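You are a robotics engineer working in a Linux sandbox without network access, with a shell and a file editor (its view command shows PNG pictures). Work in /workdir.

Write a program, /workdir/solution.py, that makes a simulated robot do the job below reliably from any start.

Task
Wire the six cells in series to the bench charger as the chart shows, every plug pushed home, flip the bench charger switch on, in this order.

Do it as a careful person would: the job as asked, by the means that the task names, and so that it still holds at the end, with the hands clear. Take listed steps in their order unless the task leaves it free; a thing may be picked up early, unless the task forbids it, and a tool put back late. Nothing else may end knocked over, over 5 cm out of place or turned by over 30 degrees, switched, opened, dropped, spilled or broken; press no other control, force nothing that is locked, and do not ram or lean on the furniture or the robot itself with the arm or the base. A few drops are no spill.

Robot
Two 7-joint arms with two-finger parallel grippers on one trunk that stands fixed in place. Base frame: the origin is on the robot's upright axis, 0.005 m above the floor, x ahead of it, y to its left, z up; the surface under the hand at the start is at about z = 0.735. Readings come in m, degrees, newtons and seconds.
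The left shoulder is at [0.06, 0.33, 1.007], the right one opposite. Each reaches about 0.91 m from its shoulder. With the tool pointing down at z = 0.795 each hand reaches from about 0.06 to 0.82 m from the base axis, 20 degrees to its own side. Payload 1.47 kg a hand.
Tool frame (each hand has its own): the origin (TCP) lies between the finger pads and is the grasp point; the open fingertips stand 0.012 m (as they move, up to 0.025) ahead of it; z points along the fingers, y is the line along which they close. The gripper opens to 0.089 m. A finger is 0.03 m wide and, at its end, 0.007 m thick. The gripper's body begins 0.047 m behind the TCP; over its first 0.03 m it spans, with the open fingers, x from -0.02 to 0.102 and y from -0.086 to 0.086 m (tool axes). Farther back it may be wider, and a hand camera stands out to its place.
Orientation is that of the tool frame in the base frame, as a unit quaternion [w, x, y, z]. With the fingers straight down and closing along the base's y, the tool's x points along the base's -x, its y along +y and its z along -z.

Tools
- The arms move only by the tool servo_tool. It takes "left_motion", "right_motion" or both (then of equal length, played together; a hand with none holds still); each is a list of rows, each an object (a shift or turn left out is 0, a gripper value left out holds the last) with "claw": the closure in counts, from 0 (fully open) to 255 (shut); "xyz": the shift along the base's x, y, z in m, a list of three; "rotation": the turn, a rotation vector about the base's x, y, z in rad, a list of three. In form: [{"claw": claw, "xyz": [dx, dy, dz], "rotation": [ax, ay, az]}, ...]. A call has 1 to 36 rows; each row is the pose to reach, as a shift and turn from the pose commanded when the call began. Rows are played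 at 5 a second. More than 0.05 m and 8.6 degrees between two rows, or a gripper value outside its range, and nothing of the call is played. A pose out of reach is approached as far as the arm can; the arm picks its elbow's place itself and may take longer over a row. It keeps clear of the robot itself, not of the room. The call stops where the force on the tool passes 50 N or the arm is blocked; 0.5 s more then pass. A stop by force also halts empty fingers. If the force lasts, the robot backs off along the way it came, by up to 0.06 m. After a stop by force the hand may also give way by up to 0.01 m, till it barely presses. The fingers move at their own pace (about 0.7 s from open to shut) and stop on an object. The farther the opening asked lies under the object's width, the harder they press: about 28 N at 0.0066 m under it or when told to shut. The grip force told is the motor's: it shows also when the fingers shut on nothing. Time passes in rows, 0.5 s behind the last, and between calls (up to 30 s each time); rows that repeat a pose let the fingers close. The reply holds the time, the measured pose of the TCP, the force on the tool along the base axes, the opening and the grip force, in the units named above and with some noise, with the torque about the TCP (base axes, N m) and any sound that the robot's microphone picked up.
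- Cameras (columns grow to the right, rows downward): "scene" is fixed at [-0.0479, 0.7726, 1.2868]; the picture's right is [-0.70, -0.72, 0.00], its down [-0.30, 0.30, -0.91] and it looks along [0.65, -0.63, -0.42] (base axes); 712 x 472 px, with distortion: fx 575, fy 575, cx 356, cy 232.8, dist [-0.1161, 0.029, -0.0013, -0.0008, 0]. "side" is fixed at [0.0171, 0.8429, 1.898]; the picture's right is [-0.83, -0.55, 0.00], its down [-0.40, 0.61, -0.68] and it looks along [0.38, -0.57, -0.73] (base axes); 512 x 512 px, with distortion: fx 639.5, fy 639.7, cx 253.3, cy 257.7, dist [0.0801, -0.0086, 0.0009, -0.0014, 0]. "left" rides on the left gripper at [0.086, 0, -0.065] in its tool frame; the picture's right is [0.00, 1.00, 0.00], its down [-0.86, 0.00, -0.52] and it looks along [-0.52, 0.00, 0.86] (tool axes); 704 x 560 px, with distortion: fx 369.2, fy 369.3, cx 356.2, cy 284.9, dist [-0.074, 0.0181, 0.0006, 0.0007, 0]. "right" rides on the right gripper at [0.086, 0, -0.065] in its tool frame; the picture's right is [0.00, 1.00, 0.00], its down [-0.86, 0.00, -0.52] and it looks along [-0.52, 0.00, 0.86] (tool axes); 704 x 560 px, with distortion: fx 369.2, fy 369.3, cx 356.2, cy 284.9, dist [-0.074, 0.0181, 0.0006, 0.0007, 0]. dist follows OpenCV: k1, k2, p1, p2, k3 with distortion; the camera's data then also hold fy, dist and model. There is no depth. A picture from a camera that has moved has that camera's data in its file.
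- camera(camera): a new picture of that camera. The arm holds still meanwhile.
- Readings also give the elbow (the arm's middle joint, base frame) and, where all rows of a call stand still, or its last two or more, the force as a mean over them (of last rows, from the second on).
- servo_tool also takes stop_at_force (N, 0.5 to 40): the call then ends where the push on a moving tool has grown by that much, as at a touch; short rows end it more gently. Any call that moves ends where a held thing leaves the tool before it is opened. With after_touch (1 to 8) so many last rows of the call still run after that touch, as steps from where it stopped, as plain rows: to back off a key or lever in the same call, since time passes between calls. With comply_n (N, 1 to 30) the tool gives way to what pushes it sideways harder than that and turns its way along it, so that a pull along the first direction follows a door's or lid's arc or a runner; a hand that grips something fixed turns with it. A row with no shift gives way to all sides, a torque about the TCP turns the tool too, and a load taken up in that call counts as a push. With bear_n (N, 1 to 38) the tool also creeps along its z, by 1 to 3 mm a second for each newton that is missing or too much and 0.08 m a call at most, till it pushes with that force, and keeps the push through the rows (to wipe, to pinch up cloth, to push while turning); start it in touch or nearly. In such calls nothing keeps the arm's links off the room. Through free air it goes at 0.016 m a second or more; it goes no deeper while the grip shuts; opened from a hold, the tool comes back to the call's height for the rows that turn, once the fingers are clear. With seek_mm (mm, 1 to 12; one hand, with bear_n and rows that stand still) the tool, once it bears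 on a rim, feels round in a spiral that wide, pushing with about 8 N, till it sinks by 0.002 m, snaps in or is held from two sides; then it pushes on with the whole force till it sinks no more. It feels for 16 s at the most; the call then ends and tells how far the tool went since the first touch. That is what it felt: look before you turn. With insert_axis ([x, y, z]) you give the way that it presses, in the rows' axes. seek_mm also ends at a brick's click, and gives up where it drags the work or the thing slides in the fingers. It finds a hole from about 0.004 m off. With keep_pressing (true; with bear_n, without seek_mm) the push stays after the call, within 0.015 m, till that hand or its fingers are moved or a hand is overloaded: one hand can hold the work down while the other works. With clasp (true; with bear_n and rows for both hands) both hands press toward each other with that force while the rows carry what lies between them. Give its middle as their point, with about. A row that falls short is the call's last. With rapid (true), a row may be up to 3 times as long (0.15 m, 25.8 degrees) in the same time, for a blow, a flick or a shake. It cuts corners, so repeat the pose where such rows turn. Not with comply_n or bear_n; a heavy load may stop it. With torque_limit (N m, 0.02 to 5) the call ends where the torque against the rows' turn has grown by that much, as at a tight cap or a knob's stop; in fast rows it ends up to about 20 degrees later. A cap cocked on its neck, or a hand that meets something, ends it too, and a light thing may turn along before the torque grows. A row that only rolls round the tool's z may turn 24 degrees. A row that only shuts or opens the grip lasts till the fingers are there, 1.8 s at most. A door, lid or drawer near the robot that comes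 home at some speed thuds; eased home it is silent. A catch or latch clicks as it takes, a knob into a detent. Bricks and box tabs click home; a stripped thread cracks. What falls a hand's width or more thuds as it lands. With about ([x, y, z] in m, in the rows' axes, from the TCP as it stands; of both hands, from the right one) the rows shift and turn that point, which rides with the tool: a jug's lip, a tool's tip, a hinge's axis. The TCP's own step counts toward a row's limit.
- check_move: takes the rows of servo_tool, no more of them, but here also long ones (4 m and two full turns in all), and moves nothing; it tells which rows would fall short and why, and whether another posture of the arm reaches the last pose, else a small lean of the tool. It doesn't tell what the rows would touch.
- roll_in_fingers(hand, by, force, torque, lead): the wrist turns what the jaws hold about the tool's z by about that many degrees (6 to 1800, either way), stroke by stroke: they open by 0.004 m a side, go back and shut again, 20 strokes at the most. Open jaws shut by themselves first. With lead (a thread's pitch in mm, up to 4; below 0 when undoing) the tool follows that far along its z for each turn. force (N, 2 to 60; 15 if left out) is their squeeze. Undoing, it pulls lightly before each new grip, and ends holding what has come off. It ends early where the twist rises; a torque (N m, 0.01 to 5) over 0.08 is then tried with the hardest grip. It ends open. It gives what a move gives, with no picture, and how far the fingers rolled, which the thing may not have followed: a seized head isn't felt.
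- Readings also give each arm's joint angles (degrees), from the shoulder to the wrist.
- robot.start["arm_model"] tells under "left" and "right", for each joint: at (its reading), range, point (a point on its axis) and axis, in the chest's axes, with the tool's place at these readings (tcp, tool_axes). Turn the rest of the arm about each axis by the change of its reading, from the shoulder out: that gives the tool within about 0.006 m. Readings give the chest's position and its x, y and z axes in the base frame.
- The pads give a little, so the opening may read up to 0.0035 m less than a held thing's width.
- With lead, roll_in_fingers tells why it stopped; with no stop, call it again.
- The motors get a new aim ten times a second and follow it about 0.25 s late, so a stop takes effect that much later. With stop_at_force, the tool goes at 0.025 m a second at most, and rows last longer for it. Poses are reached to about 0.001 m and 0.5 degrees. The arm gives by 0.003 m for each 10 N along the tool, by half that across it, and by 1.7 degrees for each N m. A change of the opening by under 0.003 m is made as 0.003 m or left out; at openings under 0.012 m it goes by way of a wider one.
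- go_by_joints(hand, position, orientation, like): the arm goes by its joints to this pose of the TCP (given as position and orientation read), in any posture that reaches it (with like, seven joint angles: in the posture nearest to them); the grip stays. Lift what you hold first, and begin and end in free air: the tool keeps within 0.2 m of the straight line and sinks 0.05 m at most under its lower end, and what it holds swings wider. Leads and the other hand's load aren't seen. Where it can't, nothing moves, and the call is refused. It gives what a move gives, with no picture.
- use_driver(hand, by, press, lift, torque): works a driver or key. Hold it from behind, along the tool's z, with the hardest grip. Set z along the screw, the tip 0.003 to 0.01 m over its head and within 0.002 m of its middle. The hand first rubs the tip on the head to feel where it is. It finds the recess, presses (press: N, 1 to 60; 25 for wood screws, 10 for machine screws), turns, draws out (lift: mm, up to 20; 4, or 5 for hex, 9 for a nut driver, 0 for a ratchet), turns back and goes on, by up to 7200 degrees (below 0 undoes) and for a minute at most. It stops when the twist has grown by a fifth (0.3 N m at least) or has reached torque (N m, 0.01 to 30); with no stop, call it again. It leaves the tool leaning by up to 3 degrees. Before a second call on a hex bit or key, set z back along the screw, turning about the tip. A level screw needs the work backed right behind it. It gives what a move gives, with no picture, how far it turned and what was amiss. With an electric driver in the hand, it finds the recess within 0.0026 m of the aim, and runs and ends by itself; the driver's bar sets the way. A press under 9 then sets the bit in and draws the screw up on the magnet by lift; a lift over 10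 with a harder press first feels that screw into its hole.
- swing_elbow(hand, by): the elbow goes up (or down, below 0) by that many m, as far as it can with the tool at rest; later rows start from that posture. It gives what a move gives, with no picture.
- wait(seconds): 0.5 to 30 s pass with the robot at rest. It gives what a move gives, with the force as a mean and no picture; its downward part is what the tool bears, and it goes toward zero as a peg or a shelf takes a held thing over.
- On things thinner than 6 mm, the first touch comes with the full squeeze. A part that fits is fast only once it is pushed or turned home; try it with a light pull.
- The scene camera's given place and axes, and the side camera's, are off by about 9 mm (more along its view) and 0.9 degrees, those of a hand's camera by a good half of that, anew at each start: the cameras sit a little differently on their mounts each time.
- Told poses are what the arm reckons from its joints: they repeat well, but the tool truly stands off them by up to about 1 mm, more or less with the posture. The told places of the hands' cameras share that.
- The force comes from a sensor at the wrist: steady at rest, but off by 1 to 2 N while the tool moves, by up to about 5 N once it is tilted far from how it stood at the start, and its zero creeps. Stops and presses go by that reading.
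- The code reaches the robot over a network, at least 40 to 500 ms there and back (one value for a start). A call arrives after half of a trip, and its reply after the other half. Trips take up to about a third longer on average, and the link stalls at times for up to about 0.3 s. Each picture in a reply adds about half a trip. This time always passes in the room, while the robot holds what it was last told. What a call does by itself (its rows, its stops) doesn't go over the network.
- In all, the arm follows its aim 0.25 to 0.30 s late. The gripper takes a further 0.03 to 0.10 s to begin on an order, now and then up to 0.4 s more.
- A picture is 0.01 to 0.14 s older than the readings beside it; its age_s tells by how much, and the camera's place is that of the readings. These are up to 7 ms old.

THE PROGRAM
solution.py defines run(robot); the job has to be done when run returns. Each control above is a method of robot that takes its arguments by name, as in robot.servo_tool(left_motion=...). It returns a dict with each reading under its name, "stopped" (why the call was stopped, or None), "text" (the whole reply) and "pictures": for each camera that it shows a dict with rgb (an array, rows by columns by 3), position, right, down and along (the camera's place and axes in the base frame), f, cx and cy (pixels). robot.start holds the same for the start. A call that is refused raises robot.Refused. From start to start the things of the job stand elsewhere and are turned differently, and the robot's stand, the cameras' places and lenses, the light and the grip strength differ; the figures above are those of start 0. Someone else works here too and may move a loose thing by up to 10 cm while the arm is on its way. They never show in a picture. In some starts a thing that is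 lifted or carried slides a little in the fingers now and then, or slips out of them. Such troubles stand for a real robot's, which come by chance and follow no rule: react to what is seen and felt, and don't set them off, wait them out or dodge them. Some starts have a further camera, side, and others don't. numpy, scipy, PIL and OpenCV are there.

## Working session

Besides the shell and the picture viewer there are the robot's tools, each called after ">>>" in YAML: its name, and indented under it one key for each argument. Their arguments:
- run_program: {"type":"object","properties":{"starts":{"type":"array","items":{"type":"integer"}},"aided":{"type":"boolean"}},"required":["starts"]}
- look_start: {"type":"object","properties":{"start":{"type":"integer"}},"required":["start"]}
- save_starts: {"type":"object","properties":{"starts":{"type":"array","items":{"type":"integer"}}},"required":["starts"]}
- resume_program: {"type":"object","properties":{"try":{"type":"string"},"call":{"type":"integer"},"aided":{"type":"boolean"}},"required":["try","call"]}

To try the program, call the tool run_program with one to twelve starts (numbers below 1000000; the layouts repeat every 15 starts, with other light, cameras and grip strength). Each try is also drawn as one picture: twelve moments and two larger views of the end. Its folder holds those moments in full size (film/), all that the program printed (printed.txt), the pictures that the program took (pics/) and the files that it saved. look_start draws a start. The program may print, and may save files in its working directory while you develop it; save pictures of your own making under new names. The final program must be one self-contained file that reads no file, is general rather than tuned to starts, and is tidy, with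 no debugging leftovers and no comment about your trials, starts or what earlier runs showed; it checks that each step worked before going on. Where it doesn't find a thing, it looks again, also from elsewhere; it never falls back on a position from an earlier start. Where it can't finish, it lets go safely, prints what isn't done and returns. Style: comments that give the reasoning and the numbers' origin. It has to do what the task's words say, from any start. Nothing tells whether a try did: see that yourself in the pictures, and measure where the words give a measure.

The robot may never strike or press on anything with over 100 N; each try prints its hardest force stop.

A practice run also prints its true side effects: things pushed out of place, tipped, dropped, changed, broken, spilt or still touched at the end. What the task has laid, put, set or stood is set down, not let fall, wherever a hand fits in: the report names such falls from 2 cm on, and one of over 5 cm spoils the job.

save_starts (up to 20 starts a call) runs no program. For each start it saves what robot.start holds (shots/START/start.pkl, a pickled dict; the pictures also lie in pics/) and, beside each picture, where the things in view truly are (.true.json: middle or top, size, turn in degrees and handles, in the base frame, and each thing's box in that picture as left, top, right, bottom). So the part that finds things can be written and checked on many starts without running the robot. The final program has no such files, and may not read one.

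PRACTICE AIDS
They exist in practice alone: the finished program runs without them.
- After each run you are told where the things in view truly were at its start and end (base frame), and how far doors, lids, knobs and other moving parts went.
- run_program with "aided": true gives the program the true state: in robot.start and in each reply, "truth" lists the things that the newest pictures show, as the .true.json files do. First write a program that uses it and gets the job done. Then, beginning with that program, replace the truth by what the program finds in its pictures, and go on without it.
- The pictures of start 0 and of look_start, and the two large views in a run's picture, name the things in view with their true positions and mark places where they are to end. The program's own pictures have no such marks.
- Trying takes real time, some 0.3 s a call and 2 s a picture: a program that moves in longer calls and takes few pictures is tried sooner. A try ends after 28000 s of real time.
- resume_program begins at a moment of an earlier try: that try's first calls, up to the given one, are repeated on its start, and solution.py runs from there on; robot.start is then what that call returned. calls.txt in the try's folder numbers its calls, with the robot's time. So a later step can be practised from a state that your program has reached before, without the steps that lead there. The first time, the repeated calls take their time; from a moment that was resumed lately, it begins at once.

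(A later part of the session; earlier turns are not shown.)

```bash
cd /workdir && sed -n 1,420p src/e_job.py
```

```text
# --------------------------------------------------------------------- job

# The chart's leads, each with the sockets for the right and the left hand. A plugging
# hand's camera skims the sockets in front of it and to its left, so those come later.
LEADS = [("red", "charger+", "1+"), ("blue", "1-", "2+"), ("blue", "2-", "3+"),
         ("black", "charger-", "6-"), ("blue", "6+", "5-"), ("blue", "5+", "4-"), ("blue", "4+", "3-")]
CABLE = {"blue": 0.21, "red": 0.33, "black": 0.33}      # lengths, measured in the pictures
SIDE = {"right": -1, "left": 1}
MOST_SETBACKS = 12      # with one lead, before the job is given up

# The fingers slant 39 degrees to a plug that they plug in: under 33 the gripper's back would push
# the hanging cable, and over 44 the camera would sit on the sockets (over 48 with the pin half in).
SLANT, LEAST_TILT, HOME_TILT, MOST_TILT = 39, 33, 44, 48
PADS = np.array([0.0004, 0, 0.0175])    # the spot of the tool frame that grips a plug 0.02 behind its face

# The gripper's outermost points in the tool frame, at the opening for picking: fingers,
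# knuckles, body, camera, the box on its back, and the wrist.
PICK_OPENING = 0.019    # 3.5 mm to spare on each side of a plug, and narrow enough to miss cables beside it
GRIPPER = np.array([(x, side * y, z) for side in (1, -1) for xs, y, zs in [
    ((-15, 15), 17, (24.5, 12)), ((-15, 15), 25, (0, -20)), ((-18, 18), 42, (-35,)),
    ((-20, 20), 66, (-45, -65)), ((-40, 40), 56, (-70, -100, -140)), ((70, 106), 24, (-48, -80)),
    ((-63,), 25, (-85, -120)), ((-45, 45), 45, (-180, -230))] for x in xs for z in zs]) / 1000


def gripper_gap(a, b):
    """How far apart the convex hulls of two grippers in these poses are; below 0 where they overlap."""
    ways = np.mgrid[-8:9, -8:9, -8:9].reshape(3, -1).T
    ways = unit(ways[np.abs(ways).max(1) == 8])
    first, second = ((position + GRIPPER @ axes.T) @ ways.T for position, axes in (a, b))
    return (first.min(0) - second.max(0)).max()


def plugging_grip(slant=SLANT):
    """A plug as the fingers hold it for plugging in, in the tool frame."""
    tail = turn(Y, slant) @ -Z
    return Plug(PADS - 0.02 * tail, tail, score=1)


def slant_of(grip):
    return angle_between(grip.tail, -Z)


def offset_of(grip):
    """How far a held plug sits from its proper spot between the pads."""
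    return np.linalg.norm(grip.at(0.02) - PADS)


def way_out(hand, position, axes):
    """The poses by which open fingers leave a standing plug: along themselves, then off to their side."""
    clear = position - 0.045 * axes[:, 2]
    away = clear - 0.1 * unit(axes[:, 2] * [1, 1, 0]) + [0, SIDE[hand] * 0.04, 0.04]
    return [(clear, axes), (away, steeper(axes, 22))]


class Job:
    def __init__(self, robot):
        self.arms = Arms(robot)
        self.rig = None
        self.grips = {}         # by hand: the plug that it holds, in the tool frame
        self.picker = None      # the hand that still holds its plug as it picked it up
        self.plugged = set()    # the sockets whose plugs have snapped home
        self.setbacks = 0       # with the lead in hand
        self.attempts = Counter()       # by socket
        self.switched = False

    # ----------------------------------------------------------- looking round

    def facing(self, hand, position):
        """A heading for a hand with its camera under it.

        The hands come from different sides, so that both fit over neighbouring sockets.
        Within 30 degrees of the line from the shoulder the wrist would be straight and lock.
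        """
        bearing = heading_of(position - self.arms.shoulder(hand))
        return min(bearing - 30, {"right": 10, "left": -60}[hand])

    def let_go(self, hand, opening):
        self.arms.grip(hand, opening)
        self.grips.pop(hand, None)
        if hand == self.picker:
            self.picker = None

    def park(self, hand):
        self.arms.swing(hand, [0.38, SIDE[hand] * 0.34, 1.1], camera_over(0, 20))

    def find_rig(self):
        """Both cameras look at the sockets from several sides, in both ways that they are used."""
        arms, views = self.arms, []
        rounds = {
            "right": [((0.50, -0.10, 1.06), camera_over(15, 25)), ((0.55, -0.06, 0.99), camera_over(30, 31)),
                      ((0.50, -0.08, 1.00), camera_under(0, 5)), ((0.52, 0.06, 1.00), camera_under(5, 37)),
                      ((0.58, -0.06, 0.96), camera_under(0, 37))],
            "left": [((0.52, 0.18, 1.06), camera_over(-15, 25)), ((0.55, 0.08, 0.99), camera_over(-30, 31)),
                     ((0.55, 0.16, 1.00), camera_under(-60, 5)), ((0.52, 0.10, 1.00), camera_under(-60, 37)),
                     ((0.60, 0.18, 0.96), camera_under(-60, 37))]}
        # After a setback they look from elsewhere.
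        shift = np.array([(0, 0, 0), (0, 0.07, 0.02), (0, -0.07, 0.02), (0.04, 0, 0)][self.setbacks % 4])
        for hand in ("left", "right"):
            self.park(OTHER[hand])
            own = []
            for position, axes in rounds[hand]:
                arms.swing(hand, position + shift, axes)
                arms.wait(0.5)
                own.append(arms.look(hand))
            arms.lenses[hand].gain = mat_gain(own[:3])
            views += own
        keep("calib", views)  #dev
        self.rig = Rig(calibrate(views, list(arms.lenses.values())))
        log("rig", self.rig.middle, self.rig.yaw, self.rig.bench, [(l.error, l.gain) for l in arms.lenses.values()])  #dev

    # ------------------------------------------------------- off the bench

    def plugs_on_bench(self, view, colour, middle, reach, angles=range(0, 360, 8), step=0.001):
        middle = np.array([middle[0], middle[1], self.rig.bench + RADIUS])
        found = plugs_on_plane(view, colour, middle, Y, X, (reach, reach), angles, step, least=0.58)
        return [plug for plug in found if not self.rig.hides(plug.middle, view)]

    def plan_pick(self, hand, plug, view):
        """The cost and the pose of the best grip on a lying plug; the pose is None if there is none."""
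        rgb, valid, points = view.flatten(plug.middle, np.cross(Z, plug.tail), plug.tail, (0.022, 0.025), 0.001)
        # Anything but bare mat where the fingers come down would be pinched or pressed.
        beside = valid & (np.abs(np.arange(-22, 23)) > 8)
        litter = points[(likeness(cv2.blur(rgb, (3, 3)), "mat") < 0.3) & beside]
        best = (np.inf, None)
        for flip, tilt, lean, shift in itertools.product((0, 180), (0, 15, 30), (0, -4, 4, -8, 8), (0, 0.007)):
            heading = heading_of(turn(Z, flip) @ plug.tail)
            axes = turn(plug.tail, lean) @ camera_over(heading, tilt)
            # The fingertips' lowest edge comes beside the plug's body, 1 mm over the bench.
            position = plug.at(BODY / 2 + shift) - axes @ [-0.0003 * tilt, 0, 0.02]
            lowest = (position + GRIPPER @ axes.T)[:, 2].min()
            position = position + turn(plug.tail, lean) @ Z * (self.rig.bench + 0.001 - lowest)
            clear = min(self.rig.clearance(position + GRIPPER @ axes.T - back * axes[:, 2]).min() for back in (0, 0.06))
            twist = abs(heading - heading_of(position - self.arms.shoulder(hand)))
            # The wrist must also be able to turn on, the short way, to face the other hand.
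            if (clear > 0.004 and twist < 125 and abs(heading + SIDE[hand] * 70) < 170
                    and self.arms.stretch(hand, position - 0.07 * axes[:, 2], axes) < 0.615):
                trodden = (np.abs((litter - position) @ axes) < [0.018, 0.02, 0.027]).all(1).sum()     # in mm2
                # Fingers that both tilt and lean get only a corner of their pads round the plug.
                cost = (0.01 * len(litter) + 0.04 * trodden + 150 * max(0.02 - clear, 0) + 3 * (1 - plug.score)
                        + tilt / 60 + abs(lean) * (0.1 + tilt / 200) + flip / 90 + 25 * shift)
                best = min(best, (cost, (position, axes)), key=lambda plan: plan[0])
        return best

    def search_bench(self, colour):
        """The hand, a plug of that colour and the pose to grip it in; the hands look until one is found."""
        spots = [("left", 0.45, 0.22), ("left", 0.62, 0.34), ("right", 0.55, -0.3), ("right", 0.42, -0.15),
                 ("left", 0.45, 0.5), ("right", 0.66, -0.36)]
        # The charger's own leads are sought on its side first, and the blue ones on the other.
        spots.sort(key=lambda spot: (spot[0] == "left") != (colour == "blue"))
        for hand, x, y in spots:
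            y += self.rig.middle[1] - 0.04
            if self.arms.position(OTHER[hand])[1] * SIDE[hand] > -0.15:
                self.park(OTHER[hand])
            self.arms.swing(hand, [x, y, 1.05], camera_over(0, 28))
            self.arms.grip(hand, FULL_OPENING)
            view = self.arms.look(hand)
            keep("bench", (view, colour, self.rig))  #dev
            plugs = self.plugs_on_bench(view, colour, (x + 0.04, y), 0.3)
            plans = [(*self.plan_pick(hand, plug, view), plug) for plug in plugs]
            log("plans", [(round(float(c), 2), p) for c, _, p in plans])  #dev
            # Near leads go first, so that far ones are not dragged across them.
            plans = sorted((plan for plan in plans if plan[1]), key=lambda plan: plan[0] + 4 * plan[2].face[0])
            if plans:
                return hand, plans[0][2], plans[0][1]
        raise Trouble(f"no {colour} lead was found within reach")

    def shove(self, hand, plug, position, axes):
        """The shut fingers push a lying plug back by its pin, away from whatever lay in their way beside it."""
        start, end = (position + 0.002 * Z + along * plug.tail for along in (-0.063, -0.005))
        if min(self.rig.clearance(spot + GRIPPER @ axes.T).min() for spot in (start, end)) > 0.003:
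            self.arms.move(hand, position + 0.03 * Z, axes)
            self.arms.move(hand, start + 0.03 * Z, opening=0)
            self.arms.nudge(hand, -0.03 * Z, 10, stop_at_force=4)
            self.arms.nudge(hand, end - start, 12, stop_at_force=4)

    def pick(self, colour):
        """One hand lifts a lead by a plug until it hangs free in front of the cells."""
        arms = self.arms
        hand, plug, (position, axes) = self.search_bench(colour)
        near = position - 0.065 * axes[:, 2]
        high = np.array([min(near[0], 0.62), near[1], self.rig.bench + 0.22])
        arms.follow({hand: [(high, axes), (near, axes)]}, {hand: PICK_OPENING})
        try:
            view = arms.look(hand)
            keep("close", (view, colour, self.rig, plug))  #dev
            found = self.plugs_on_bench(view, colour, plug.middle, 0.05, heading_of(plug.tail) + np.arange(-14, 15, 2))
            found = [close for close in found if np.linalg.norm(close.middle - plug.middle) < 0.015]
            log("close", found)  #dev
            pose = self.plan_pick(hand, found[0], view)[1] if found else None
            if pose is None:
                raise Trouble(f"the {colour} plug is no longer where it was seen")
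            position, axes = pose
            arms.place(hand, position + 0.013 * Z, axes)
            # The fingertips feel for the bench, then clear it by what they advance in shutting.
            arms.nudge(hand, -0.019 * Z, 10, stop_at_force=4)
            log("touch", arms.position(hand) - position)  #dev
            arms.nudge(hand, 0.0016 * Z, 1)
            arms.grip(hand, 0)
            # Fingers that came down on a cable catch only the plug's shoulders, where it is narrower.
            if not arms.holds_plug(hand) or (arms.opening(hand) < 0.0113 and self.setbacks < 3):
                arms.grip(hand, PICK_OPENING)
                self.shove(hand, found[0], position, axes)
                raise Trouble(f"the fingers got no good hold of the {colour} plug")
        except Trouble:
            arms.follow({hand: [(near, axes), (high, axes)]})
            raise
        self.grips[hand], self.picker = found[0].within(*arms.pose(hand)), hand
        top = self.rig.bench + CABLE[colour] + 0.09
        arms.follow({hand: [(near + 0.02 * Z, axes), (np.array([min(near[0], 0.52), near[1], top]), axes),
                            (np.array([0.40, near[1], top + 0.04]), axes)]}, pace=0.028)

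    # ---------------------------------------------------------- in the air

    def station(self, taker, colour):
        """Where a plug is to hang for the taker, in the free strip before the cells.

        Blue plugs hang higher than the blue loops that the right camera sees behind them.
        Long leads hang lower, since the other hand must hold them a lead's length higher.
        """
        y, short, long = {"right": (0.05, 0.245, 0.195), "left": (0.07, 0.19, 0.13)}[taker]
        return np.array([0.44, y, self.rig.bench + (short if colour == "blue" else long)])

    def taking_pose(self, hand, plug, back=0.0, aside=0.0, least_tilt=LEAST_TILT):
        """The pose that has the plug between the pads, drawn back level and turned about it.

        The cable keeps some of a bend, so the plug hangs leaning. The hand follows that as far as it
        can; a lean of up to 20 degrees to the side is left for the shutting fingers to set right.
        """
        heading = self.facing(hand, plug.face) + aside
        away, left = (np.degrees(np.arctan2(plug.tail @ level(heading + way), plug.tail[2])) for way in (0, 90))
        most_tilt = 65 - 10 * (self.setbacks // 2 % 2)
        # A coiled lead hangs short, and the hand must then lean back from the holder. The hulls
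        # bridge the grippers' hollows, so they may overlap by a centimetre before these touch.
        for tilt in np.arange(np.clip(SLANT - away, least_tilt, most_tilt), 66, 2):
            axes = turn(level(heading), np.clip(left, -20, 20) - left) @ camera_under(heading, tilt)
            pose = (plug.at(0.02) - axes @ PADS - back * level(heading), axes)
            if gripper_gap(pose, self.arms.pose(OTHER[hand])) > -0.012:
                return pose
        raise Trouble(f"the plug hangs too near the {OTHER[hand]} hand")

    def offering_pose(self, holder, colour):
        """The holder's pose in which the lead's other plug hangs at the other hand's station."""
        grip = self.grips[holder]
        # The first headings mostly turn the plug's lean to the side; after a setback others are tried.
        if holder == self.picker:
            axes = camera_over(-SIDE[holder] * (70, 45, 90)[self.setbacks % 3], 20)
        else:
            axes = camera_under({"right": (20, -15, 5), "left": (-120, -70, -150)}[holder][self.setbacks // 3 % 3], -8)
        # The stiff cable arches out, and hangs down the less the steeper it leaves the hand
        # (measured where it leaves level and 45 degrees upward).
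        tail = axes @ grip.tail
        out, down = 0.07 - 0.04 * tail[2], CABLE[colour] + 0.008 - 0.065 * tail[2]
        above = self.station(OTHER[holder], colour) - out * unit(tail * [1, 1, 0]) + down * Z
        return above - axes @ grip.middle, axes

    def sight_hanging(self, hand, colour, guess, reach):
        view = self.arms.look(hand)
        keep("hang", (view, colour, guess, reach))  #dev
        # Plugs that already stand in their sockets must not be taken for it.
        standing = [self.rig.sockets[name] + Z * BODY / 2 - view.position for name in self.plugged]
        plug = next((plug for plug in hanging_plugs(view, colour, guess, reach)
                     if all(angle_between(plug.middle - view.position, sight) > 1.5 for sight in standing)), None)
        log("hanging", plug, "guess", guess)  #dev
        self.check_grips()
        return view, plug

    def await_rest(self, hand, colour, guess):
        """The hanging plug, once two pictures in a row show it in the same direction."""
        sights = []
        # Uneven pauses, lest they keep time with the swing.
        for pause in (0.5, 2.3, 2.6, 2.9, 3.2, 2.4, 2.7, 3.0, 3.3, 2.5):
            view, plug = self.sight_hanging(hand, colour, guess, 0.1)
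            sights.append(plug.middle - view.position if plug else None)
            if plug and len(sights) > 1 and sights[-2] is not None and angle_between(*sights[-2:]) < 0.6:
                return plug
            self.arms.wait(pause)
        raise Trouble(f"no {colour} plug was seen hanging at rest")

    def measure_hanging(self, hand, colour, plug):
        """The plug's exact pose: two near views 28 degrees apart tell its distance and its lean."""
        views, plugs = [], []
        for aside in (-28, 0):
            upright = Plug(plug.middle - Z * BODY / 2, Z)
            self.arms.move(hand, *self.taking_pose(hand, upright, back=0.05, aside=aside), opening=0.07)
            view, plug = self.sight_hanging(hand, colour, plug.middle, 0.04)
            if plug is None:
                raise Trouble(f"the hanging {colour} plug went out of sight")
            views.append(view)
            plugs.append(plug)
        plug = fit_plug(views, triangulate(views, plugs))
        keep("fit", (views, plugs, plug))  #dev
        log("fit", plug, "from", triangulate(views, plugs))  #dev
        if plug.score < 0.55 or plug.tail[2] < 0.5 or self.rig.clearance(plug.face) < 0.015:
            raise Trouble(f"the hanging {colour} plug could not be measured")
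        return plug

    def follow_plug(self, hand, colour, plug):
        """Where the plug that should now hang between the open fingers truly is."""
        view, seen = self.sight_hanging(hand, colour, plug.middle, 0.04)
        keep("between", (view, colour, plug))  #dev
        if seen is None:
            raise Trouble(f"the hanging {colour} plug went out of sight")
        sight, distance = unit(seen.middle - view.position), np.linalg.norm(plug.middle - view.position)
        guesses = [Plug(view.position + (distance + ahead) * sight - plug.tail * BODY / 2, plug.tail)
                   for ahead in (0, 0.008, 0.016, 0.024)]
        best = max((fit_plug([view], guess) for guess in guesses),
                   key=lambda fit: fit.score - 3 * np.linalg.norm(fit.middle - plug.middle))
        log("between", best, "moved", best.at(0.02) - plug.at(0.02))  #dev
        # One view tells the place well enough, but not the lean.
        return Plug(best.at(0.02) - 0.02 * plug.tail, plug.tail) if best.score > 0.75 else plug

    def take(self, hand, colour):
        """The hand takes the plug that hangs from the other hand, in the plugging grip."""
        arms, holder, station = self.arms, OTHER[hand], self.station(hand, colour)
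        position, axes = self.offering_pose(holder, colour)
        # Upward first, in case the free plug has fallen onto something.
        lifted = np.maximum(arms.position(holder), [-1, -1, position[2] - 0.08])
        arms.follow({holder: [(lifted, arms.axes(holder)), (position, axes)]}, pace=0.025)
        arms.swing(hand, *self.taking_pose(hand, Plug(station, Z), back=0.1, aside=-12))
        arms.grip(hand, FULL_OPENING)
        plug = self.measure_hanging(hand, colour, self.await_rest(hand, colour, station))
        # A plug that leans away by over 12 degrees would sit too slanted in the fingers,
        # so the hand then comes from the side on which it does so least.
        heading, tilt = self.facing(hand, plug.face), LEAST_TILT
        aside = min((0, -14, -28), key=lambda aside: max(plug.tail @ level(heading + aside), 0.21))
        arms.move(hand, *self.taking_pose(hand, plug, 0.035, aside), opening=0.04)
        for _ in range(3):
            arms.move(hand, *self.taking_pose(hand, plug, 0, aside, tilt), pace=0.015)
            aimed, plug = plug, self.follow_plug(hand, colour, plug)
            if np.linalg.norm(plug.face - aimed.face) < 0.0035:
                break
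            # Where the cable bulges, the gripper's back pushes it ahead. A degree of tilt frees 1.7 mm.
            pushed = max((plug.face - aimed.face) @ level(heading + aside), 0)
            tilt = angle_between(arms.axes(hand)[:, 2], -Z) + pushed / 0.0017
        arms.grip(hand, 0)
        if not arms.holds_plug(hand):
            raise Trouble(f"the fingers missed the hanging {colour} plug")
        tail = plug.within(*arms.pose(hand)).tail
        self.grips[hand] = plugging_grip(np.degrees(np.arctan2(-tail[0], -tail[2])))

    def hand_over(self, colour):
        """The hand that picked the lead up lets go, and its plug is left hanging from the other hand."""
        arms, hand, other = self.arms, self.picker, OTHER[self.picker]
        # High enough that the plug does not reach the bench. It is let go a little beside where
        # it will hang, so that it swings little, and with the fingers down, so that it falls clear.
        keeper = np.array([0.42, arms.position(other)[1], self.rig.bench + CABLE[colour] + 0.04])
        beside = keeper + {"left": [0.07, 0.15, 0], "right": [0.0, -0.16, 0]}[hand] + (0.21 - CABLE[colour]) * Z
        axes = camera_over({"right": 35, "left": -70}[hand], 0)
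        halfway = (arms.position(hand) + beside) / 2 + SIDE[hand] * 0.03 * Y
        rising = [((arms.position(other) + keeper) / 2, arms.axes(other)), (keeper, arms.axes(other))]
        arms.follow({hand: [(halfway, axes), (beside, axes)], other: rising}, pace=0.028)
        self.check_grips()
        self.let_go(hand, 0.05)
        arms.move(hand, beside + [-0.02, SIDE[hand] * 0.13, 0.04])

    def straighten(self, hand, colour):
        """The hand draws its badly held plug taut under the other hand, and leaves it hanging there.

        That takes most of the bend out of the cable. A plug that sits too slanted hung leaning
        away, so its cable is bent the other way by as much, since it springs back.
        """
        arms, other, grip = self.arms, OTHER[hand], self.grips[hand]
        upper, upper_axes = self.offering_pose(other, colour)
        heading, station = self.facing(hand, self.station(hand, colour)), self.station(hand, colour)
        axes = camera_under(heading, np.clip(slant_of(grip), LEAST_TILT, 55))
        sleeve = self.grips[other].placed(upper, upper_axes).at(0.04)
        way = turn(level(heading + 90), np.clip(slant_of(grip) - SLANT, 0, 18)) @ unit(station - sleeve)
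        lower = sleeve + (CABLE[colour] - 0.03) * way - axes @ grip.at(0.04)
        apart = SIDE[hand] * 0.04 * Y
        arms.follow({other: [(upper - apart, upper_axes), (upper, upper_axes)],
                     hand: [(lower + apart - 0.08 * way, axes), (lower, axes)]}, pace=0.028)
        arms.nudge(hand, 0.045 * way, 28, stop_at_force=3)
        log("taut", np.linalg.norm(grip.placed(*arms.pose(hand)).at(0.04) - sleeve))  #dev
        slack = station - axes @ grip.middle
        arms.move(hand, slack, axes, pace=0.015)
        self.check_grips()
        self.let_go(hand, 0.05)
        arms.move(hand, slack - 0.07 * level(heading))

    def measure_grips(self, colour):
        """Each camera sees its own plug from the front and the other's from the side, against the bare wall."""
        arms = self.arms
        right = np.array([0.42, self.rig.middle[1] - 0.02, self.rig.bench + 0.22])
        # After a setback the hands keep farther apart, in case the arms were in each other's way.
        places = {"right": right, "left": right + [0.07, 0.10 + 0.01 * (self.setbacks % 3), 0]}
        arms.follow({hand: [(place, camera_under(self.facing(hand, place), SLANT))] for hand, place in places.items()})
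        self.check_grips()
        views = {hand: arms.look(hand) for hand in HANDS}
        keep("held", (views, colour, dict(self.grips)))  #dev
        for hand in HANDS:
            holder = (views[hand].tcp, views[hand].tool_axes)
            self.grips[hand] = held_plug(list(views.values()), colour, holder, self.grips[hand])
            log("held", hand, self.grips[hand], "slant %.1f" % slant_of(self.grips[hand]), "tip", self.grips[hand].at(-PIN))  #dev

    def fit_to_plug(self, hand):
        """Whether the pads have enough of the plug, and it can be set upright into a socket."""
        grip = self.grips[hand]
        # The socket straightens a plug that is 3 degrees off.
        return grip.score > 0.55 and 28 < slant_of(grip) < MOST_TILT + 3 and offset_of(grip) < 0.009

    # ------------------------------------------------------------ plugging in

    def plugging_pose(self, hand, name, height):
        """The pose that has the held plug upright, its pin's tip so high over the socket."""
        grip, socket = self.grips[hand], self.rig.sockets[name]
        heading = self.facing(hand, socket)
        if name == "3-":
            heading = self.rig.yaw - 80      # from the side, as the plug in 4+ stands in front of it
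        axes = camera_under(heading, min(slant_of(grip), MOST_TILT))
        return socket + height * Z - axes @ grip.at(-PIN), axes

    def carry_over(self, name):
        """The right hand brings its plug over the socket, and the left keeps the lead's other end beside it."""
        position, axes = self.plugging_pose("right", name, 0.03)
        left = position + self.rig.axes @ [0.015, 0.13, 0.015]
        self.arms.follow({"right": [(position, axes)],
                          "left": [(left, camera_under(self.facing("left", left), SLANT))]})

    def recheck_grip(self, hand, colour, misses):
        """Both cameras look whether the plug has slid in the fingers; returns their views, its own first."""
```

```bash
cd /workdir && sed -n 420,720p src/e_job.py
```

```text
        """Both cameras look whether the plug has slid in the fingers; returns their views, its own first."""
        self.check_grips()
        views = [self.arms.look(hand), self.arms.look(OTHER[hand])]
        again = held_plug(views, colour, (views[0].tcp, views[0].tool_axes), self.grips[hand])
        keep("socket", (*views, colour, self.rig, self.grips[hand]))  #dev
        log("again", hand, again, "tip moved", again.at(-PIN) - self.grips[hand].at(-PIN))  #dev
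        # Against the cluttered cells this measure scatters by 2 mm along the plug and up to 5 mm across
        # it. Less counts as a slide only after a miss, since the pin can feel its way that far.
        slid = again.at(-PIN) - self.grips[hand].at(-PIN)
        scatter = 0.002 if misses % 2 else 0.005
        if again.score > 0.75 and (abs(slid @ again.tail) > 0.002 or np.linalg.norm(slid) > scatter):
            self.grips[hand] = again
        return views

    def aim(self, hand, name, colour, misses):
        """Plug and socket are measured anew from just above, since the cells stand loose."""
        hover = self.plugging_pose(hand, name, (0.03, 0.045, 0.015)[misses % 3])
        if not self.arms.is_at(hand, *hover):
            self.arms.move(hand, *hover)
        socket = self.rig.sockets[name]
        for reach, view in itertools.product((0.008, 0.018), self.recheck_grip(hand, colour, misses)):
            ring = socket_ring(view, socket, reach)
            if ring is not None:
                break
        else:
            raise Trouble(f"the socket {name} was not seen")
        self.rig.sockets[name] = view.at_height(ring, socket[2])[0]
        log("socket moved", name, self.rig.sockets[name] - socket)  #dev
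        if len(self.grips) == 2 and not self.fit_to_plug(hand):
            raise Trouble(f"the plug for {name} has slid too far in the fingers")
        self.arms.place(hand, *self.plugging_pose(hand, name, 0.003))

    def pin_depth(self, hand):
        return self.rig.middle[2] - self.grips[hand].placed(*self.arms.pose(hand)).at(-PIN)[2]

    def enter(self, hand):
        """Sets the pin half way into the bore, which takes under 7 N; tells whether it went in."""
        self.arms.nudge(hand, -0.014 * Z, 9, stop_at_force=9)
        log("entered", self.pin_depth(hand), self.arms.force(hand))  #dev
        # Only a pin that stands on the rim may feel round: one in the bore would drag the cell along.
        if self.pin_depth(hand) < ENTERED:
            self.arms.nudge(hand, np.zeros(3), 2, bear_n=10, seek_mm=3, insert_axis=[0, 0, -1])
            log("NOTE sought", self.pin_depth(hand))  #dev
        self.check_grips()
        return self.pin_depth(hand) > ENTERED

    def grip_afresh(self, hand, name):
        """While the socket holds the plug upright, the fingers take it in the proper grip."""
        self.arms.ease(hand)
        depth = min(self.pin_depth(hand), DETENT)
        self.arms.grip(hand, 0.018)
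        self.grips[hand] = plugging_grip()
        self.arms.travel({hand: [self.plugging_pose(hand, name, -depth)]}, {}, 0.01)
        self.arms.grip(hand, 0)
        log("NOTE afresh", depth)  #dev
        if not self.arms.holds_plug(hand):
            raise Stuck(f"the plug in {name} got away before it was home")

    def push(self, hand, unloaded, most):
        """Pushes the plug on until it snaps home, and tells whether it did; unloaded is the force's zero.

        Each step of 3.5 mm adds about 4 N, as the arm gives. The hand yields to what pushes it sideways.
        """
        arms, snapped = self.arms, False
        for _ in range(13):
            force, depth = arms.force(hand) - unloaded, self.pin_depth(hand)
            log("push", depth, force, arms.heard("snap"))  #dev
            # The snap comes up to 2 mm before the plug bottoms, so a firm step follows it.
            if (snapped and force[2] > 14) or force[2] > most or depth > PIN + 0.003:
                break
            snapped = arms.heard("snap")
            arms.nudge(hand, 0.0002 * force * [1, 1, 0] - (0.0035 + max(DETENT - depth, 0)) * Z, 3)
        arms.ease(hand)
        return arms.heard("snap")

    def plug_in(self, hand, name, colour):
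        """The hand pushes its plug into the socket until it snaps, lets go and backs off."""
        arms, misses = self.arms, self.attempts[name]
        self.attempts[name] += 1
        self.aim(hand, name, colour, misses)
        unloaded, grip, home = arms.force(hand), self.grips[hand], False
        # From some 30 N on a plug slides between the pads, so the 35 N that it may take are tried last.
        most = 27 if misses < 2 else 36
        arms.sounds.clear()
        if self.enter(hand):
            if slant_of(grip) < HOME_TILT and offset_of(grip) < 0.004:
                home = self.push(hand, unloaded, most)
            if not home:
                self.grip_afresh(hand, name)
                home = self.push(hand, unloaded, most)
        if not home:
            # A snap may go unheard: a plug that is all the way in and bears a light pull is home too.
            arms.nudge(hand, (self.pin_depth(hand) + 0.01) * Z, 20, stop_at_force=8)
            if self.pin_depth(hand) < DETENT:
                arms.nudge(hand, (self.pin_depth(hand) + 0.02) * Z, 8)
                raise Trouble(f"the plug did not snap into {name}")
        log("pushed", self.plugging_pose(hand, name, 0)[0] - arms.position(hand))  #dev
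        self.plugged.add(name)
        self.let_go(hand, 0.021)
        arms.follow({hand: way_out(hand, *arms.pose(hand))})

    def unplug(self, hand, name):
        """A lead whose other plug has fallen onto the cells is pulled out again, so that it hangs free."""
        arms = self.arms
        self.grips[hand] = plugging_grip()
        pose = self.plugging_pose(hand, name, -PIN)
        clear, away = way_out(hand, *pose)
        arms.follow({hand: [away, clear]}, {hand: 0.024})
        arms.move(hand, *pose, pace=0.01)
        unloaded = arms.force(hand)
        arms.grip(hand, 0)
        self.check_grips()
        # The detent is 3.5 mm long, and the arm gives by up to 8.5 mm meanwhile.
        arms.nudge(hand, 0.012 * Z, 8)
        log("unplugged", self.pin_depth(hand), arms.force(hand) - unloaded)  #dev
        # Past the detent a pin slides with under 7 N; else it is stuck, or the loose cell hangs on it.
        if (unloaded - arms.force(hand))[2] > 9:
            arms.nudge(hand, -0.012 * Z, 8)
            raise Stuck(f"the plug in {name} does not come out, and the lead's other plug is out of reach")
        arms.nudge(hand, 0.014 * Z, 8)
        self.check_grips()
        self.plugged.remove(name)

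    # ----------------------------------------------------------- the switch

    def check_wiring(self):
        """Both cameras make sure that no plug has been pulled out again: it would bare its socket's ring."""
        views = []
        for hand in HANDS:
            position = np.array([0.5, self.rig.middle[1] - 0.02 + SIDE[hand] * 0.18, self.rig.bench + 0.32])
            self.arms.swing(hand, position, camera_over(-SIDE[hand] * 25, 25))
            views.append(self.arms.look(hand))
        keep("wiring", (views, self.rig))  #dev
        log("NOTE rings", [[n for n, p in self.rig.sockets.items() if socket_ring(v, p, 0.003) is not None] for v in views])  #dev
        for name, socket in self.rig.sockets.items():
            if all(socket_ring(view, socket, 0.003) is not None for view in views):
                self.plugged.remove(name)
                raise Stuck(f"the plug in {name} has come out again")

    def switch_on(self):
        """The edge of the shut fingers presses the rocker's far end, which is marked ON."""
        self.check_wiring()
        arms, rig = self.arms, self.rig
        axes = camera_over(rig.yaw + 20, 25)
        lookout = rig.place(ROCKER) + [-0.07, (-0.04, 0.01, -0.07)[self.setbacks % 3], 0.19]
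        arms.swing("right", lookout, axes)
        arms.grip("right", 0)
        before = arms.look("right")
        keep("switch", (before, rig))  #dev
        rocker = rig.rocker(before)
        if rocker is None:
            raise Trouble("the charger's switch was not found")
        position = rocker + rig.axes @ [0.009, 0, 0] - axes @ [-0.014, 0, 0.025]
        arms.move("right", position + 0.06 * Z)
        arms.place("right", position + 0.01 * Z)
        unloaded = arms.force("right")
        arms.sounds.clear()
        arms.nudge("right", -0.016 * Z, 10, stop_at_force=3)
        # Each step adds about 4 N, up to the 35 N that a switch may take.
        for _ in range(14):
            force, depth = (arms.force("right") - unloaded)[2], (position - arms.position("right"))[2]
            if arms.heard("click") or force > 36 or depth > 0.01:
                break
            arms.nudge("right", -0.0035 * Z, 3)
        clicked = arms.heard("click")
        log("switch", clicked, arms.force("right"), arms.position("right") - position)  #dev
        arms.nudge("right", 0.06 * Z - arms.strain["right"], 6)
        arms.move("right", lookout)
        after = arms.look("right")
        keep("switch", (after, rig))  #dev
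        log("lamp", rig.lamp(before), rig.lamp(after))  #dev
        self.switched = clicked or rig.lamp(after) > rig.lamp(before) + 30
        if not self.switched:
            raise Trouble("the switch did not click, and the lamp stayed dark")

    # ------------------------------------------------------------ the whole

    def check_grips(self):
        lost = [hand for hand in self.grips if not self.arms.holds_plug(hand)]
        if lost:
            raise Trouble(f"the plug slipped out of the {lost[0]} hand")

    def waiting_pose(self, hand):
        """Where an empty hand backs off to: its own side of the strip before the cells.

        The fingers point steeply down, as the arm would else fold and stick its elbow out sideways.
        """
        position, axes = self.arms.pose(hand)
        side = SIDE[hand] * np.clip(SIDE[hand] * position[1], 0.2, 0.36)
        height = self.rig.bench + np.clip(position[2] - self.rig.bench, 0.3, 0.4)
        return np.array([0.5, side, height]), steeper(axes, 12)

    def give_way(self, hand):
        """The hand opens and backs off; one that is low first draws back along its fingers."""
        self.let_go(hand, 0.04)
        position, axes = self.arms.pose(hand)
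        if position[2] < self.rig.bench + 0.34:
            back = position - max(0.05, self.rig.bench + 0.2 - position[2]) * axes[:, 2]
            back[0] = max(back[0], min(position[0], 0.37))
            self.arms.move(hand, back)
        # Near the trunk a straight move throws the folded arm's elbow out toward the wall.
        go = self.arms.move if position[0] > 0.52 else self.arms.swing
        go(hand, *self.waiting_pose(hand))

    def lay_down(self):
        """The lead in hand is lowered onto the strip before the cells, unless one end is plugged in, and let go."""
        paths = {}
        for hand in self.grips:
            spot = np.array([0.44, 0.06 + SIDE[hand] * 0.075, self.rig.bench])
            axes = (camera_over(-SIDE[hand] * 70, 30) if hand == self.picker
                    else camera_under(self.facing(hand, spot), 30))
            paths[hand] = [(spot + 0.25 * Z, axes), (spot + 0.1 * Z, axes)]
        if paths and len(self.plugged) % 2 == 0:
            self.arms.follow(paths, pace=0.025)
            for hand in paths:
                self.arms.nudge(hand, -0.055 * Z, 14, stop_at_force=3)
        for hand in paths:
            self.give_way(hand)

    def regroup(self):
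        """After a trouble: hands without a plug give way, and a lead held only by its cable is laid down."""
        arms = self.arms
        arms.wait(0.5)
        firm = [hand for hand in self.grips if arms.holds_plug(hand)]
        holders = firm or [hand for hand in self.grips if arms.opening(hand) > 0.0015]
        for hand in HANDS:
            if hand not in holders:
                self.give_way(hand)
        if not firm:
            self.lay_down()

    def next_step(self, colour, sockets):
        """Does whatever comes next for this lead, from what the hands hold now."""
        if sockets["right"] in self.plugged and "left" in self.grips:
            self.plug_in("left", sockets["left"], colour)
            for hand in HANDS:
                self.arms.move(hand, *self.waiting_pose(hand))
        elif sockets["right"] in self.plugged:
            self.unplug("right", sockets["right"])
        elif not self.grips:
            self.pick(colour)
        elif len(self.grips) == 1:
            self.take(OTHER[next(iter(self.grips))], colour)
        elif self.picker:
            self.hand_over(colour)
        else:
            self.measure_grips(colour)
            for hand in HANDS:
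                if not self.fit_to_plug(hand):
                    self.straighten(hand, colour)
                    raise Trouble(f"the {colour} plug sat badly in the {hand} hand")
            self.carry_over(sockets["right"])
            self.plug_in("right", sockets["right"], colour)

    def persist(self, done, step, *arguments):
        """Repeats the step until done, regrouping after each trouble; too many of them end the job."""
        self.setbacks, shaken = 0, False
        while shaken or not done():
            try:
                if shaken:
                    shaken = False
                    self.regroup()
                else:
                    checkpoint(self)  #dev
                    step(*arguments)
            except (Trouble, ValueError, self.arms.robot.Refused) as trouble:      # a ValueError is a failed fit
                log("TROUBLE", trouble)  #dev
                keep("trouble", [self.arms.look(hand) for hand in HANDS] + [self.arms.robot.camera(camera="scene")["pictures"]["scene"]["rgb"]])  #dev
                self.setbacks, shaken = self.setbacks + 1, self.rig is not None
                if self.setbacks > MOST_SETBACKS:
                    raise

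    def do(self):
        self.persist(lambda: self.rig, self.find_rig)
        for colour, right, left in LEADS:
            self.persist(lambda: left in self.plugged, self.next_step, colour, {"right": right, "left": left})
        self.persist(lambda: self.switched, self.switch_on)

    def stand_clear(self):
        if self.rig and not self.switched:
            self.regroup()
            self.lay_down()
        for hand in HANDS:
            self.park(hand)

    def undone(self):
        return ([f"the plug in {name}" for name in SOCKETS if name not in self.plugged]
                + ([] if self.switched else ["the charger's switch"]))


def run(robot):
    job = Job(robot)
    for part in (job.do, job.stand_clear):
        try:
            part()
        except (Trouble, Stuck, ValueError, robot.Refused) as trouble:
            print(f"giving up: {trouble}")
    print("not done: " + ", ".join(job.undone()) if job.undone() else "all plugs are home and the charger is on")
```

```bash
cd /workdir && cat src/z_dev.py tr_pick.py el2.py elb.py build.py pk.py; sed -n 1,75p src/a_base.py
```

```text
# ===== practice only =====
import pickle as _pk, time as _time, traceback as _tb, base64 as _b64, copy as _copy
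np.set_printoptions(precision=4, suppress=True, linewidth=250, legacy="1.25")
_S = {"n": 0, "t": 0.0, "k": 0, "t0": _time.time()}
def log(*a):
    with open("log.txt", "a") as f: print("[%d %.0f]" % (_S["n"], _S["t"]), *a, file=f)
class _P(_pk.Pickler):
    def persistent_id(self, o):
        if isinstance(o, type) and o.__name__ in ("View", "Lens", "Plug", "Rig"): return ("class", o.__name__)
        if isinstance(o, np.ndarray) and o.dtype == np.uint8 and o.ndim == 3: return ("png", cv2.imencode(".png", o)[1].tobytes())
class _U(_pk.Unpickler):
    def persistent_load(self, p):
        return globals()[p[1]] if p[0] == "class" else cv2.imdecode(np.frombuffer(p[1], np.uint8), 1)
def keep(tag, obj):
    with open("k%04d_%s.pk" % (_S["n"], tag), "wb") as f: _P(f).dump(obj)
def checkpoint(job):
    keep("state", ({k: v for k, v in vars(job).items() if k != "arms"}, {k: v for k, v in vars(job.arms).items() if k not in ("robot", "reading")}))
    log("CHECKPOINT")
class _Robot:
    def __init__(s, r): s.r = r; s.start = r.start; s.Refused = r.Refused
    def __getattr__(s, name):
        def call(**kw):
            t = _time.time()
            try: r = getattr(s.r, name)(**kw)
            except s.r.Refused as e:
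                log("REFUSED", name, e); raise
            _S["n"] += 1; _S["t"] = r.get("t", _S["t"])
            hs = [h for h in HANDS if h + "_motion" in kw or kw.get("hand") == h or name == "wait"]
            opts = {k: v for k, v in kw.items() if not k.endswith("_motion") and k not in ("hand", "position", "orientation", "like")}
            o = "  . %s %s %.0fs" % (name[:5], opts or "", _time.time() - t)
            for h in hs:
                o += " | %s %s F%s op %.4f/%.0f J%s e%s" % (h[0].upper(), r[h + "_position"], r[h + "_force"], r[h + "_opening"], r[h + "_finger_force"], np.round(r[h + "_joint angles"]).astype(int).tolist(), np.round(r[h + "_elbow"], 2).tolist())
            if r.get("stopped"): o += " STOPPED " + str(r["stopped"])
            if name == "camera": o += str([(t["centre"]) for t in r.get("truth", []) if t["centre"][2] > 0.77 and "plug" in t["name"]])
            else: o += "".join(" >> " + x[:400] for x in r["text"].split("\n") if x and not x.startswith(("left_", "right_", "chest", "t:", "stopped", "truth", "left joints", "right joints")))
            log(o.replace(", ", ","))
            return r
        return call
_run = run
def run(robot):
    try:
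        if RESUME:
            import io
            _S["n"] = RESUME[0]
            def init(self, robot):
                j, a = _U(io.BytesIO(_b64.b64decode(RESUME[1]))).load()
                self.arms = Arms.__new__(Arms); vars(self.arms).update(a); self.attempts = Counter(); vars(self).update(j)
                self.arms.robot = robot; self.arms.sounds = []; self.arms.strain = {h: np.zeros(3) for h in HANDS}; self.arms.wait(0.5)
            Job.__init__ = init
        (globals().get("trial") or _run)(_Robot(robot))
    except Exception:
        log(_tb.format_exc()); print(_tb.format_exc().strip().split("\n")[-1][-150:])
    print("calls", _S["n"], "sim", _S["t"], "real", round(_time.time() - _S["t0"]))
def trial(robot):
    job = Job(robot)
    job.persist(lambda: job.rig, job.find_rig)
    job.persist(lambda: job.grips, job.pick, "red")
import sys,re,glob,numpy as np
for r in sys.argv[1:]:
  for d in sorted(glob.glob('runs/%03d_*'%int(r))):
    out=[];rig=None;last=''
    for l in open(d+'/log.txt'):
        if '] rig ' in l: rig=[float(x) for x in re.findall(r'-?\d+\.\d*',l.split('rig')[1])][:4]
        m=re.search(r'^\[(\d+) .*? \. (\w+).*?\| R (\[.*?\]) .*?J(\[.*?\]) e(\[.*?\])',l)
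        if m and m[2]!='wait': out.append((eval(m[5]),m[1],m[3],m[4]))
    a=np.radians(rig[3]);f=lambda e:-(e[0]-rig[0])*np.sin(a)+(e[1]-rig[1])*np.cos(a)
    w=min(out,key=lambda o:f(o[0]));print(d[5:],np.round(rig,2),round(f(w[0]),3),*w)
import sys,re,glob
for d in sorted(glob.glob('runs/%03d_*'%int(sys.argv[1]))):
    out=[]
    for l in open(d+'/log.txt'):
        m=re.search(r'^\[(\d+) .*? \. (\w+).*?\| R (\[.*?\]) .*?J(\[.*?\]) e(\[.*?\])',l)
        if m and eval(m[5])[1]<float(sys.argv[2]) and m[2]!='wait': out.append('  %s %s %s J%s e%s'%m.groups())
    print(d,len(out));print('\n'.join(out[:int(sys.argv[3]) if len(sys.argv)>3 else 8]))
"""build.py [final] [resume=runs/..../k0012_state.pk] [trial=file.py]"""
import sys,glob,base64,os,re
a=dict((x.split('=')+[1])[:2] for x in sys.argv[1:])
s=''.join(open(f).read() for f in sorted(glob.glob('/workdir/src/[a-y]_*.py')))
if 'final' in a:
    s=''.join(l for l in s.splitlines(True) if not l.rstrip().endswith('#dev'))
else:
    s+=open('/workdir/src/z_dev.py').read()
    r=a.get('resume')
    s+='RESUME = %r\n'%((int(os.path.basename(r)[1:5]),base64.b64encode(open(r,'rb').read()).decode()) if r else None,)
    if 'trial' in a: s+=open(a['trial']).read()
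compile(s,'solution.py','exec')
open('/workdir/solution.py','w').write(s);print(len(s.splitlines()),'lines')
from dev import *
import re
for d in sorted(glob.glob('runs/%03d_*'%int(sys.argv[1]))):
    L=open(d+'/log.txt').read().splitlines();o=[];fs=sorted(glob.glob(d+'/k*_close.pk'))
    for i,l in enumerate(L):
        if '] touch' in l:
            n=int(l[1:].split()[0]);a=kept([f for f in fs if int(os.path.basename(f)[1:5])<n][-1])[0].tool_axes
            z=float(re.findall(r'-?\d+\.\d*(?:e-?\d+)?',l.split('touch')[1])[2]); op=re.search(r'F\[\S+,\S+,(\S+)\] op (\S+)/',L[i+2])
            o.append('t%.0f,%.0f %4.1f/%4.1f F%s |'%(abs(np.degrees(np.arcsin(a[2,0]))),abs(np.degrees(np.arcsin(a[2,1]))),z*1e3,float(op[2])*1e3,op[1]))
    print(d[-8:],*o)
"""Wire six cells in series to the bench charger, then switch the charger on.

The plugs lie flat but go in upright, and a lead's free end must not be left
to dangle over the cells. So each lead is handled with both hands:

  1. one hand lifts it off the bench by a plug, and the other plug hangs free;
  2. the other hand takes that plug in the air, in a grip fit for plugging in;
  3. the first hand lets go and takes its own plug anew in the same way;
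  4. the right hand, then the left, pushes its plug home until it snaps.

Everything is found with the hand cameras, which are first calibrated on the
sockets. Lengths are in m, angles in degrees and forces in N, in the base frame
unless said otherwise.
"""
import itertools
from collections import Counter

import cv2
import numpy as np
from scipy import ndimage
from scipy.optimize import least_squares
from scipy.spatial.transform import Rotation

HANDS = ("right", "left")
OTHER = {"right": "left", "left": "right"}
X, Y, Z = np.eye(3)


class Trouble(Exception):
    """A step did not work; the caller may try it again another way."""


class Stuck(Exception):
    """The job cannot safely go on."""


# ---------------------------------------------------------------- geometry

def unit(v):
    return v / np.linalg.norm(v, axis=-1, keepdims=True)


def turn(axis, degrees):
    return cv2.Rodrigues(unit(np.asarray(axis, float)) * np.radians(degrees))[0]


def rotvec(matrix):
    return Rotation.from_matrix(matrix).as_rotvec()


def level(heading):
    """The level unit vector of that heading (0 is ahead, 90 is left)."""
    return turn(Z, heading) @ X


def heading_of(v):
    return np.degrees(np.arctan2(v[1], v[0]))


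def angle_between(a, b):
    return np.degrees(np.arccos(np.clip(unit(a) @ unit(b), -1, 1)))


def camera_over(heading, tilt):
    """Tool axes: fingers tilted from straight down toward the heading, camera on that side."""
    return turn(Z, heading) @ turn(Y, -tilt) @ np.diag([1.0, -1.0, -1.0])


def camera_under(heading, tilt):
    """The same with the camera on the near, low side, from where it sees a held plug side on."""
    return turn(Z, heading) @ turn(Y, -tilt) @ np.diag([-1.0, 1.0, -1.0])


def steeper(axes, tilt):
    """These tool axes with the fingers brought to within that tilt of straight down."""
```

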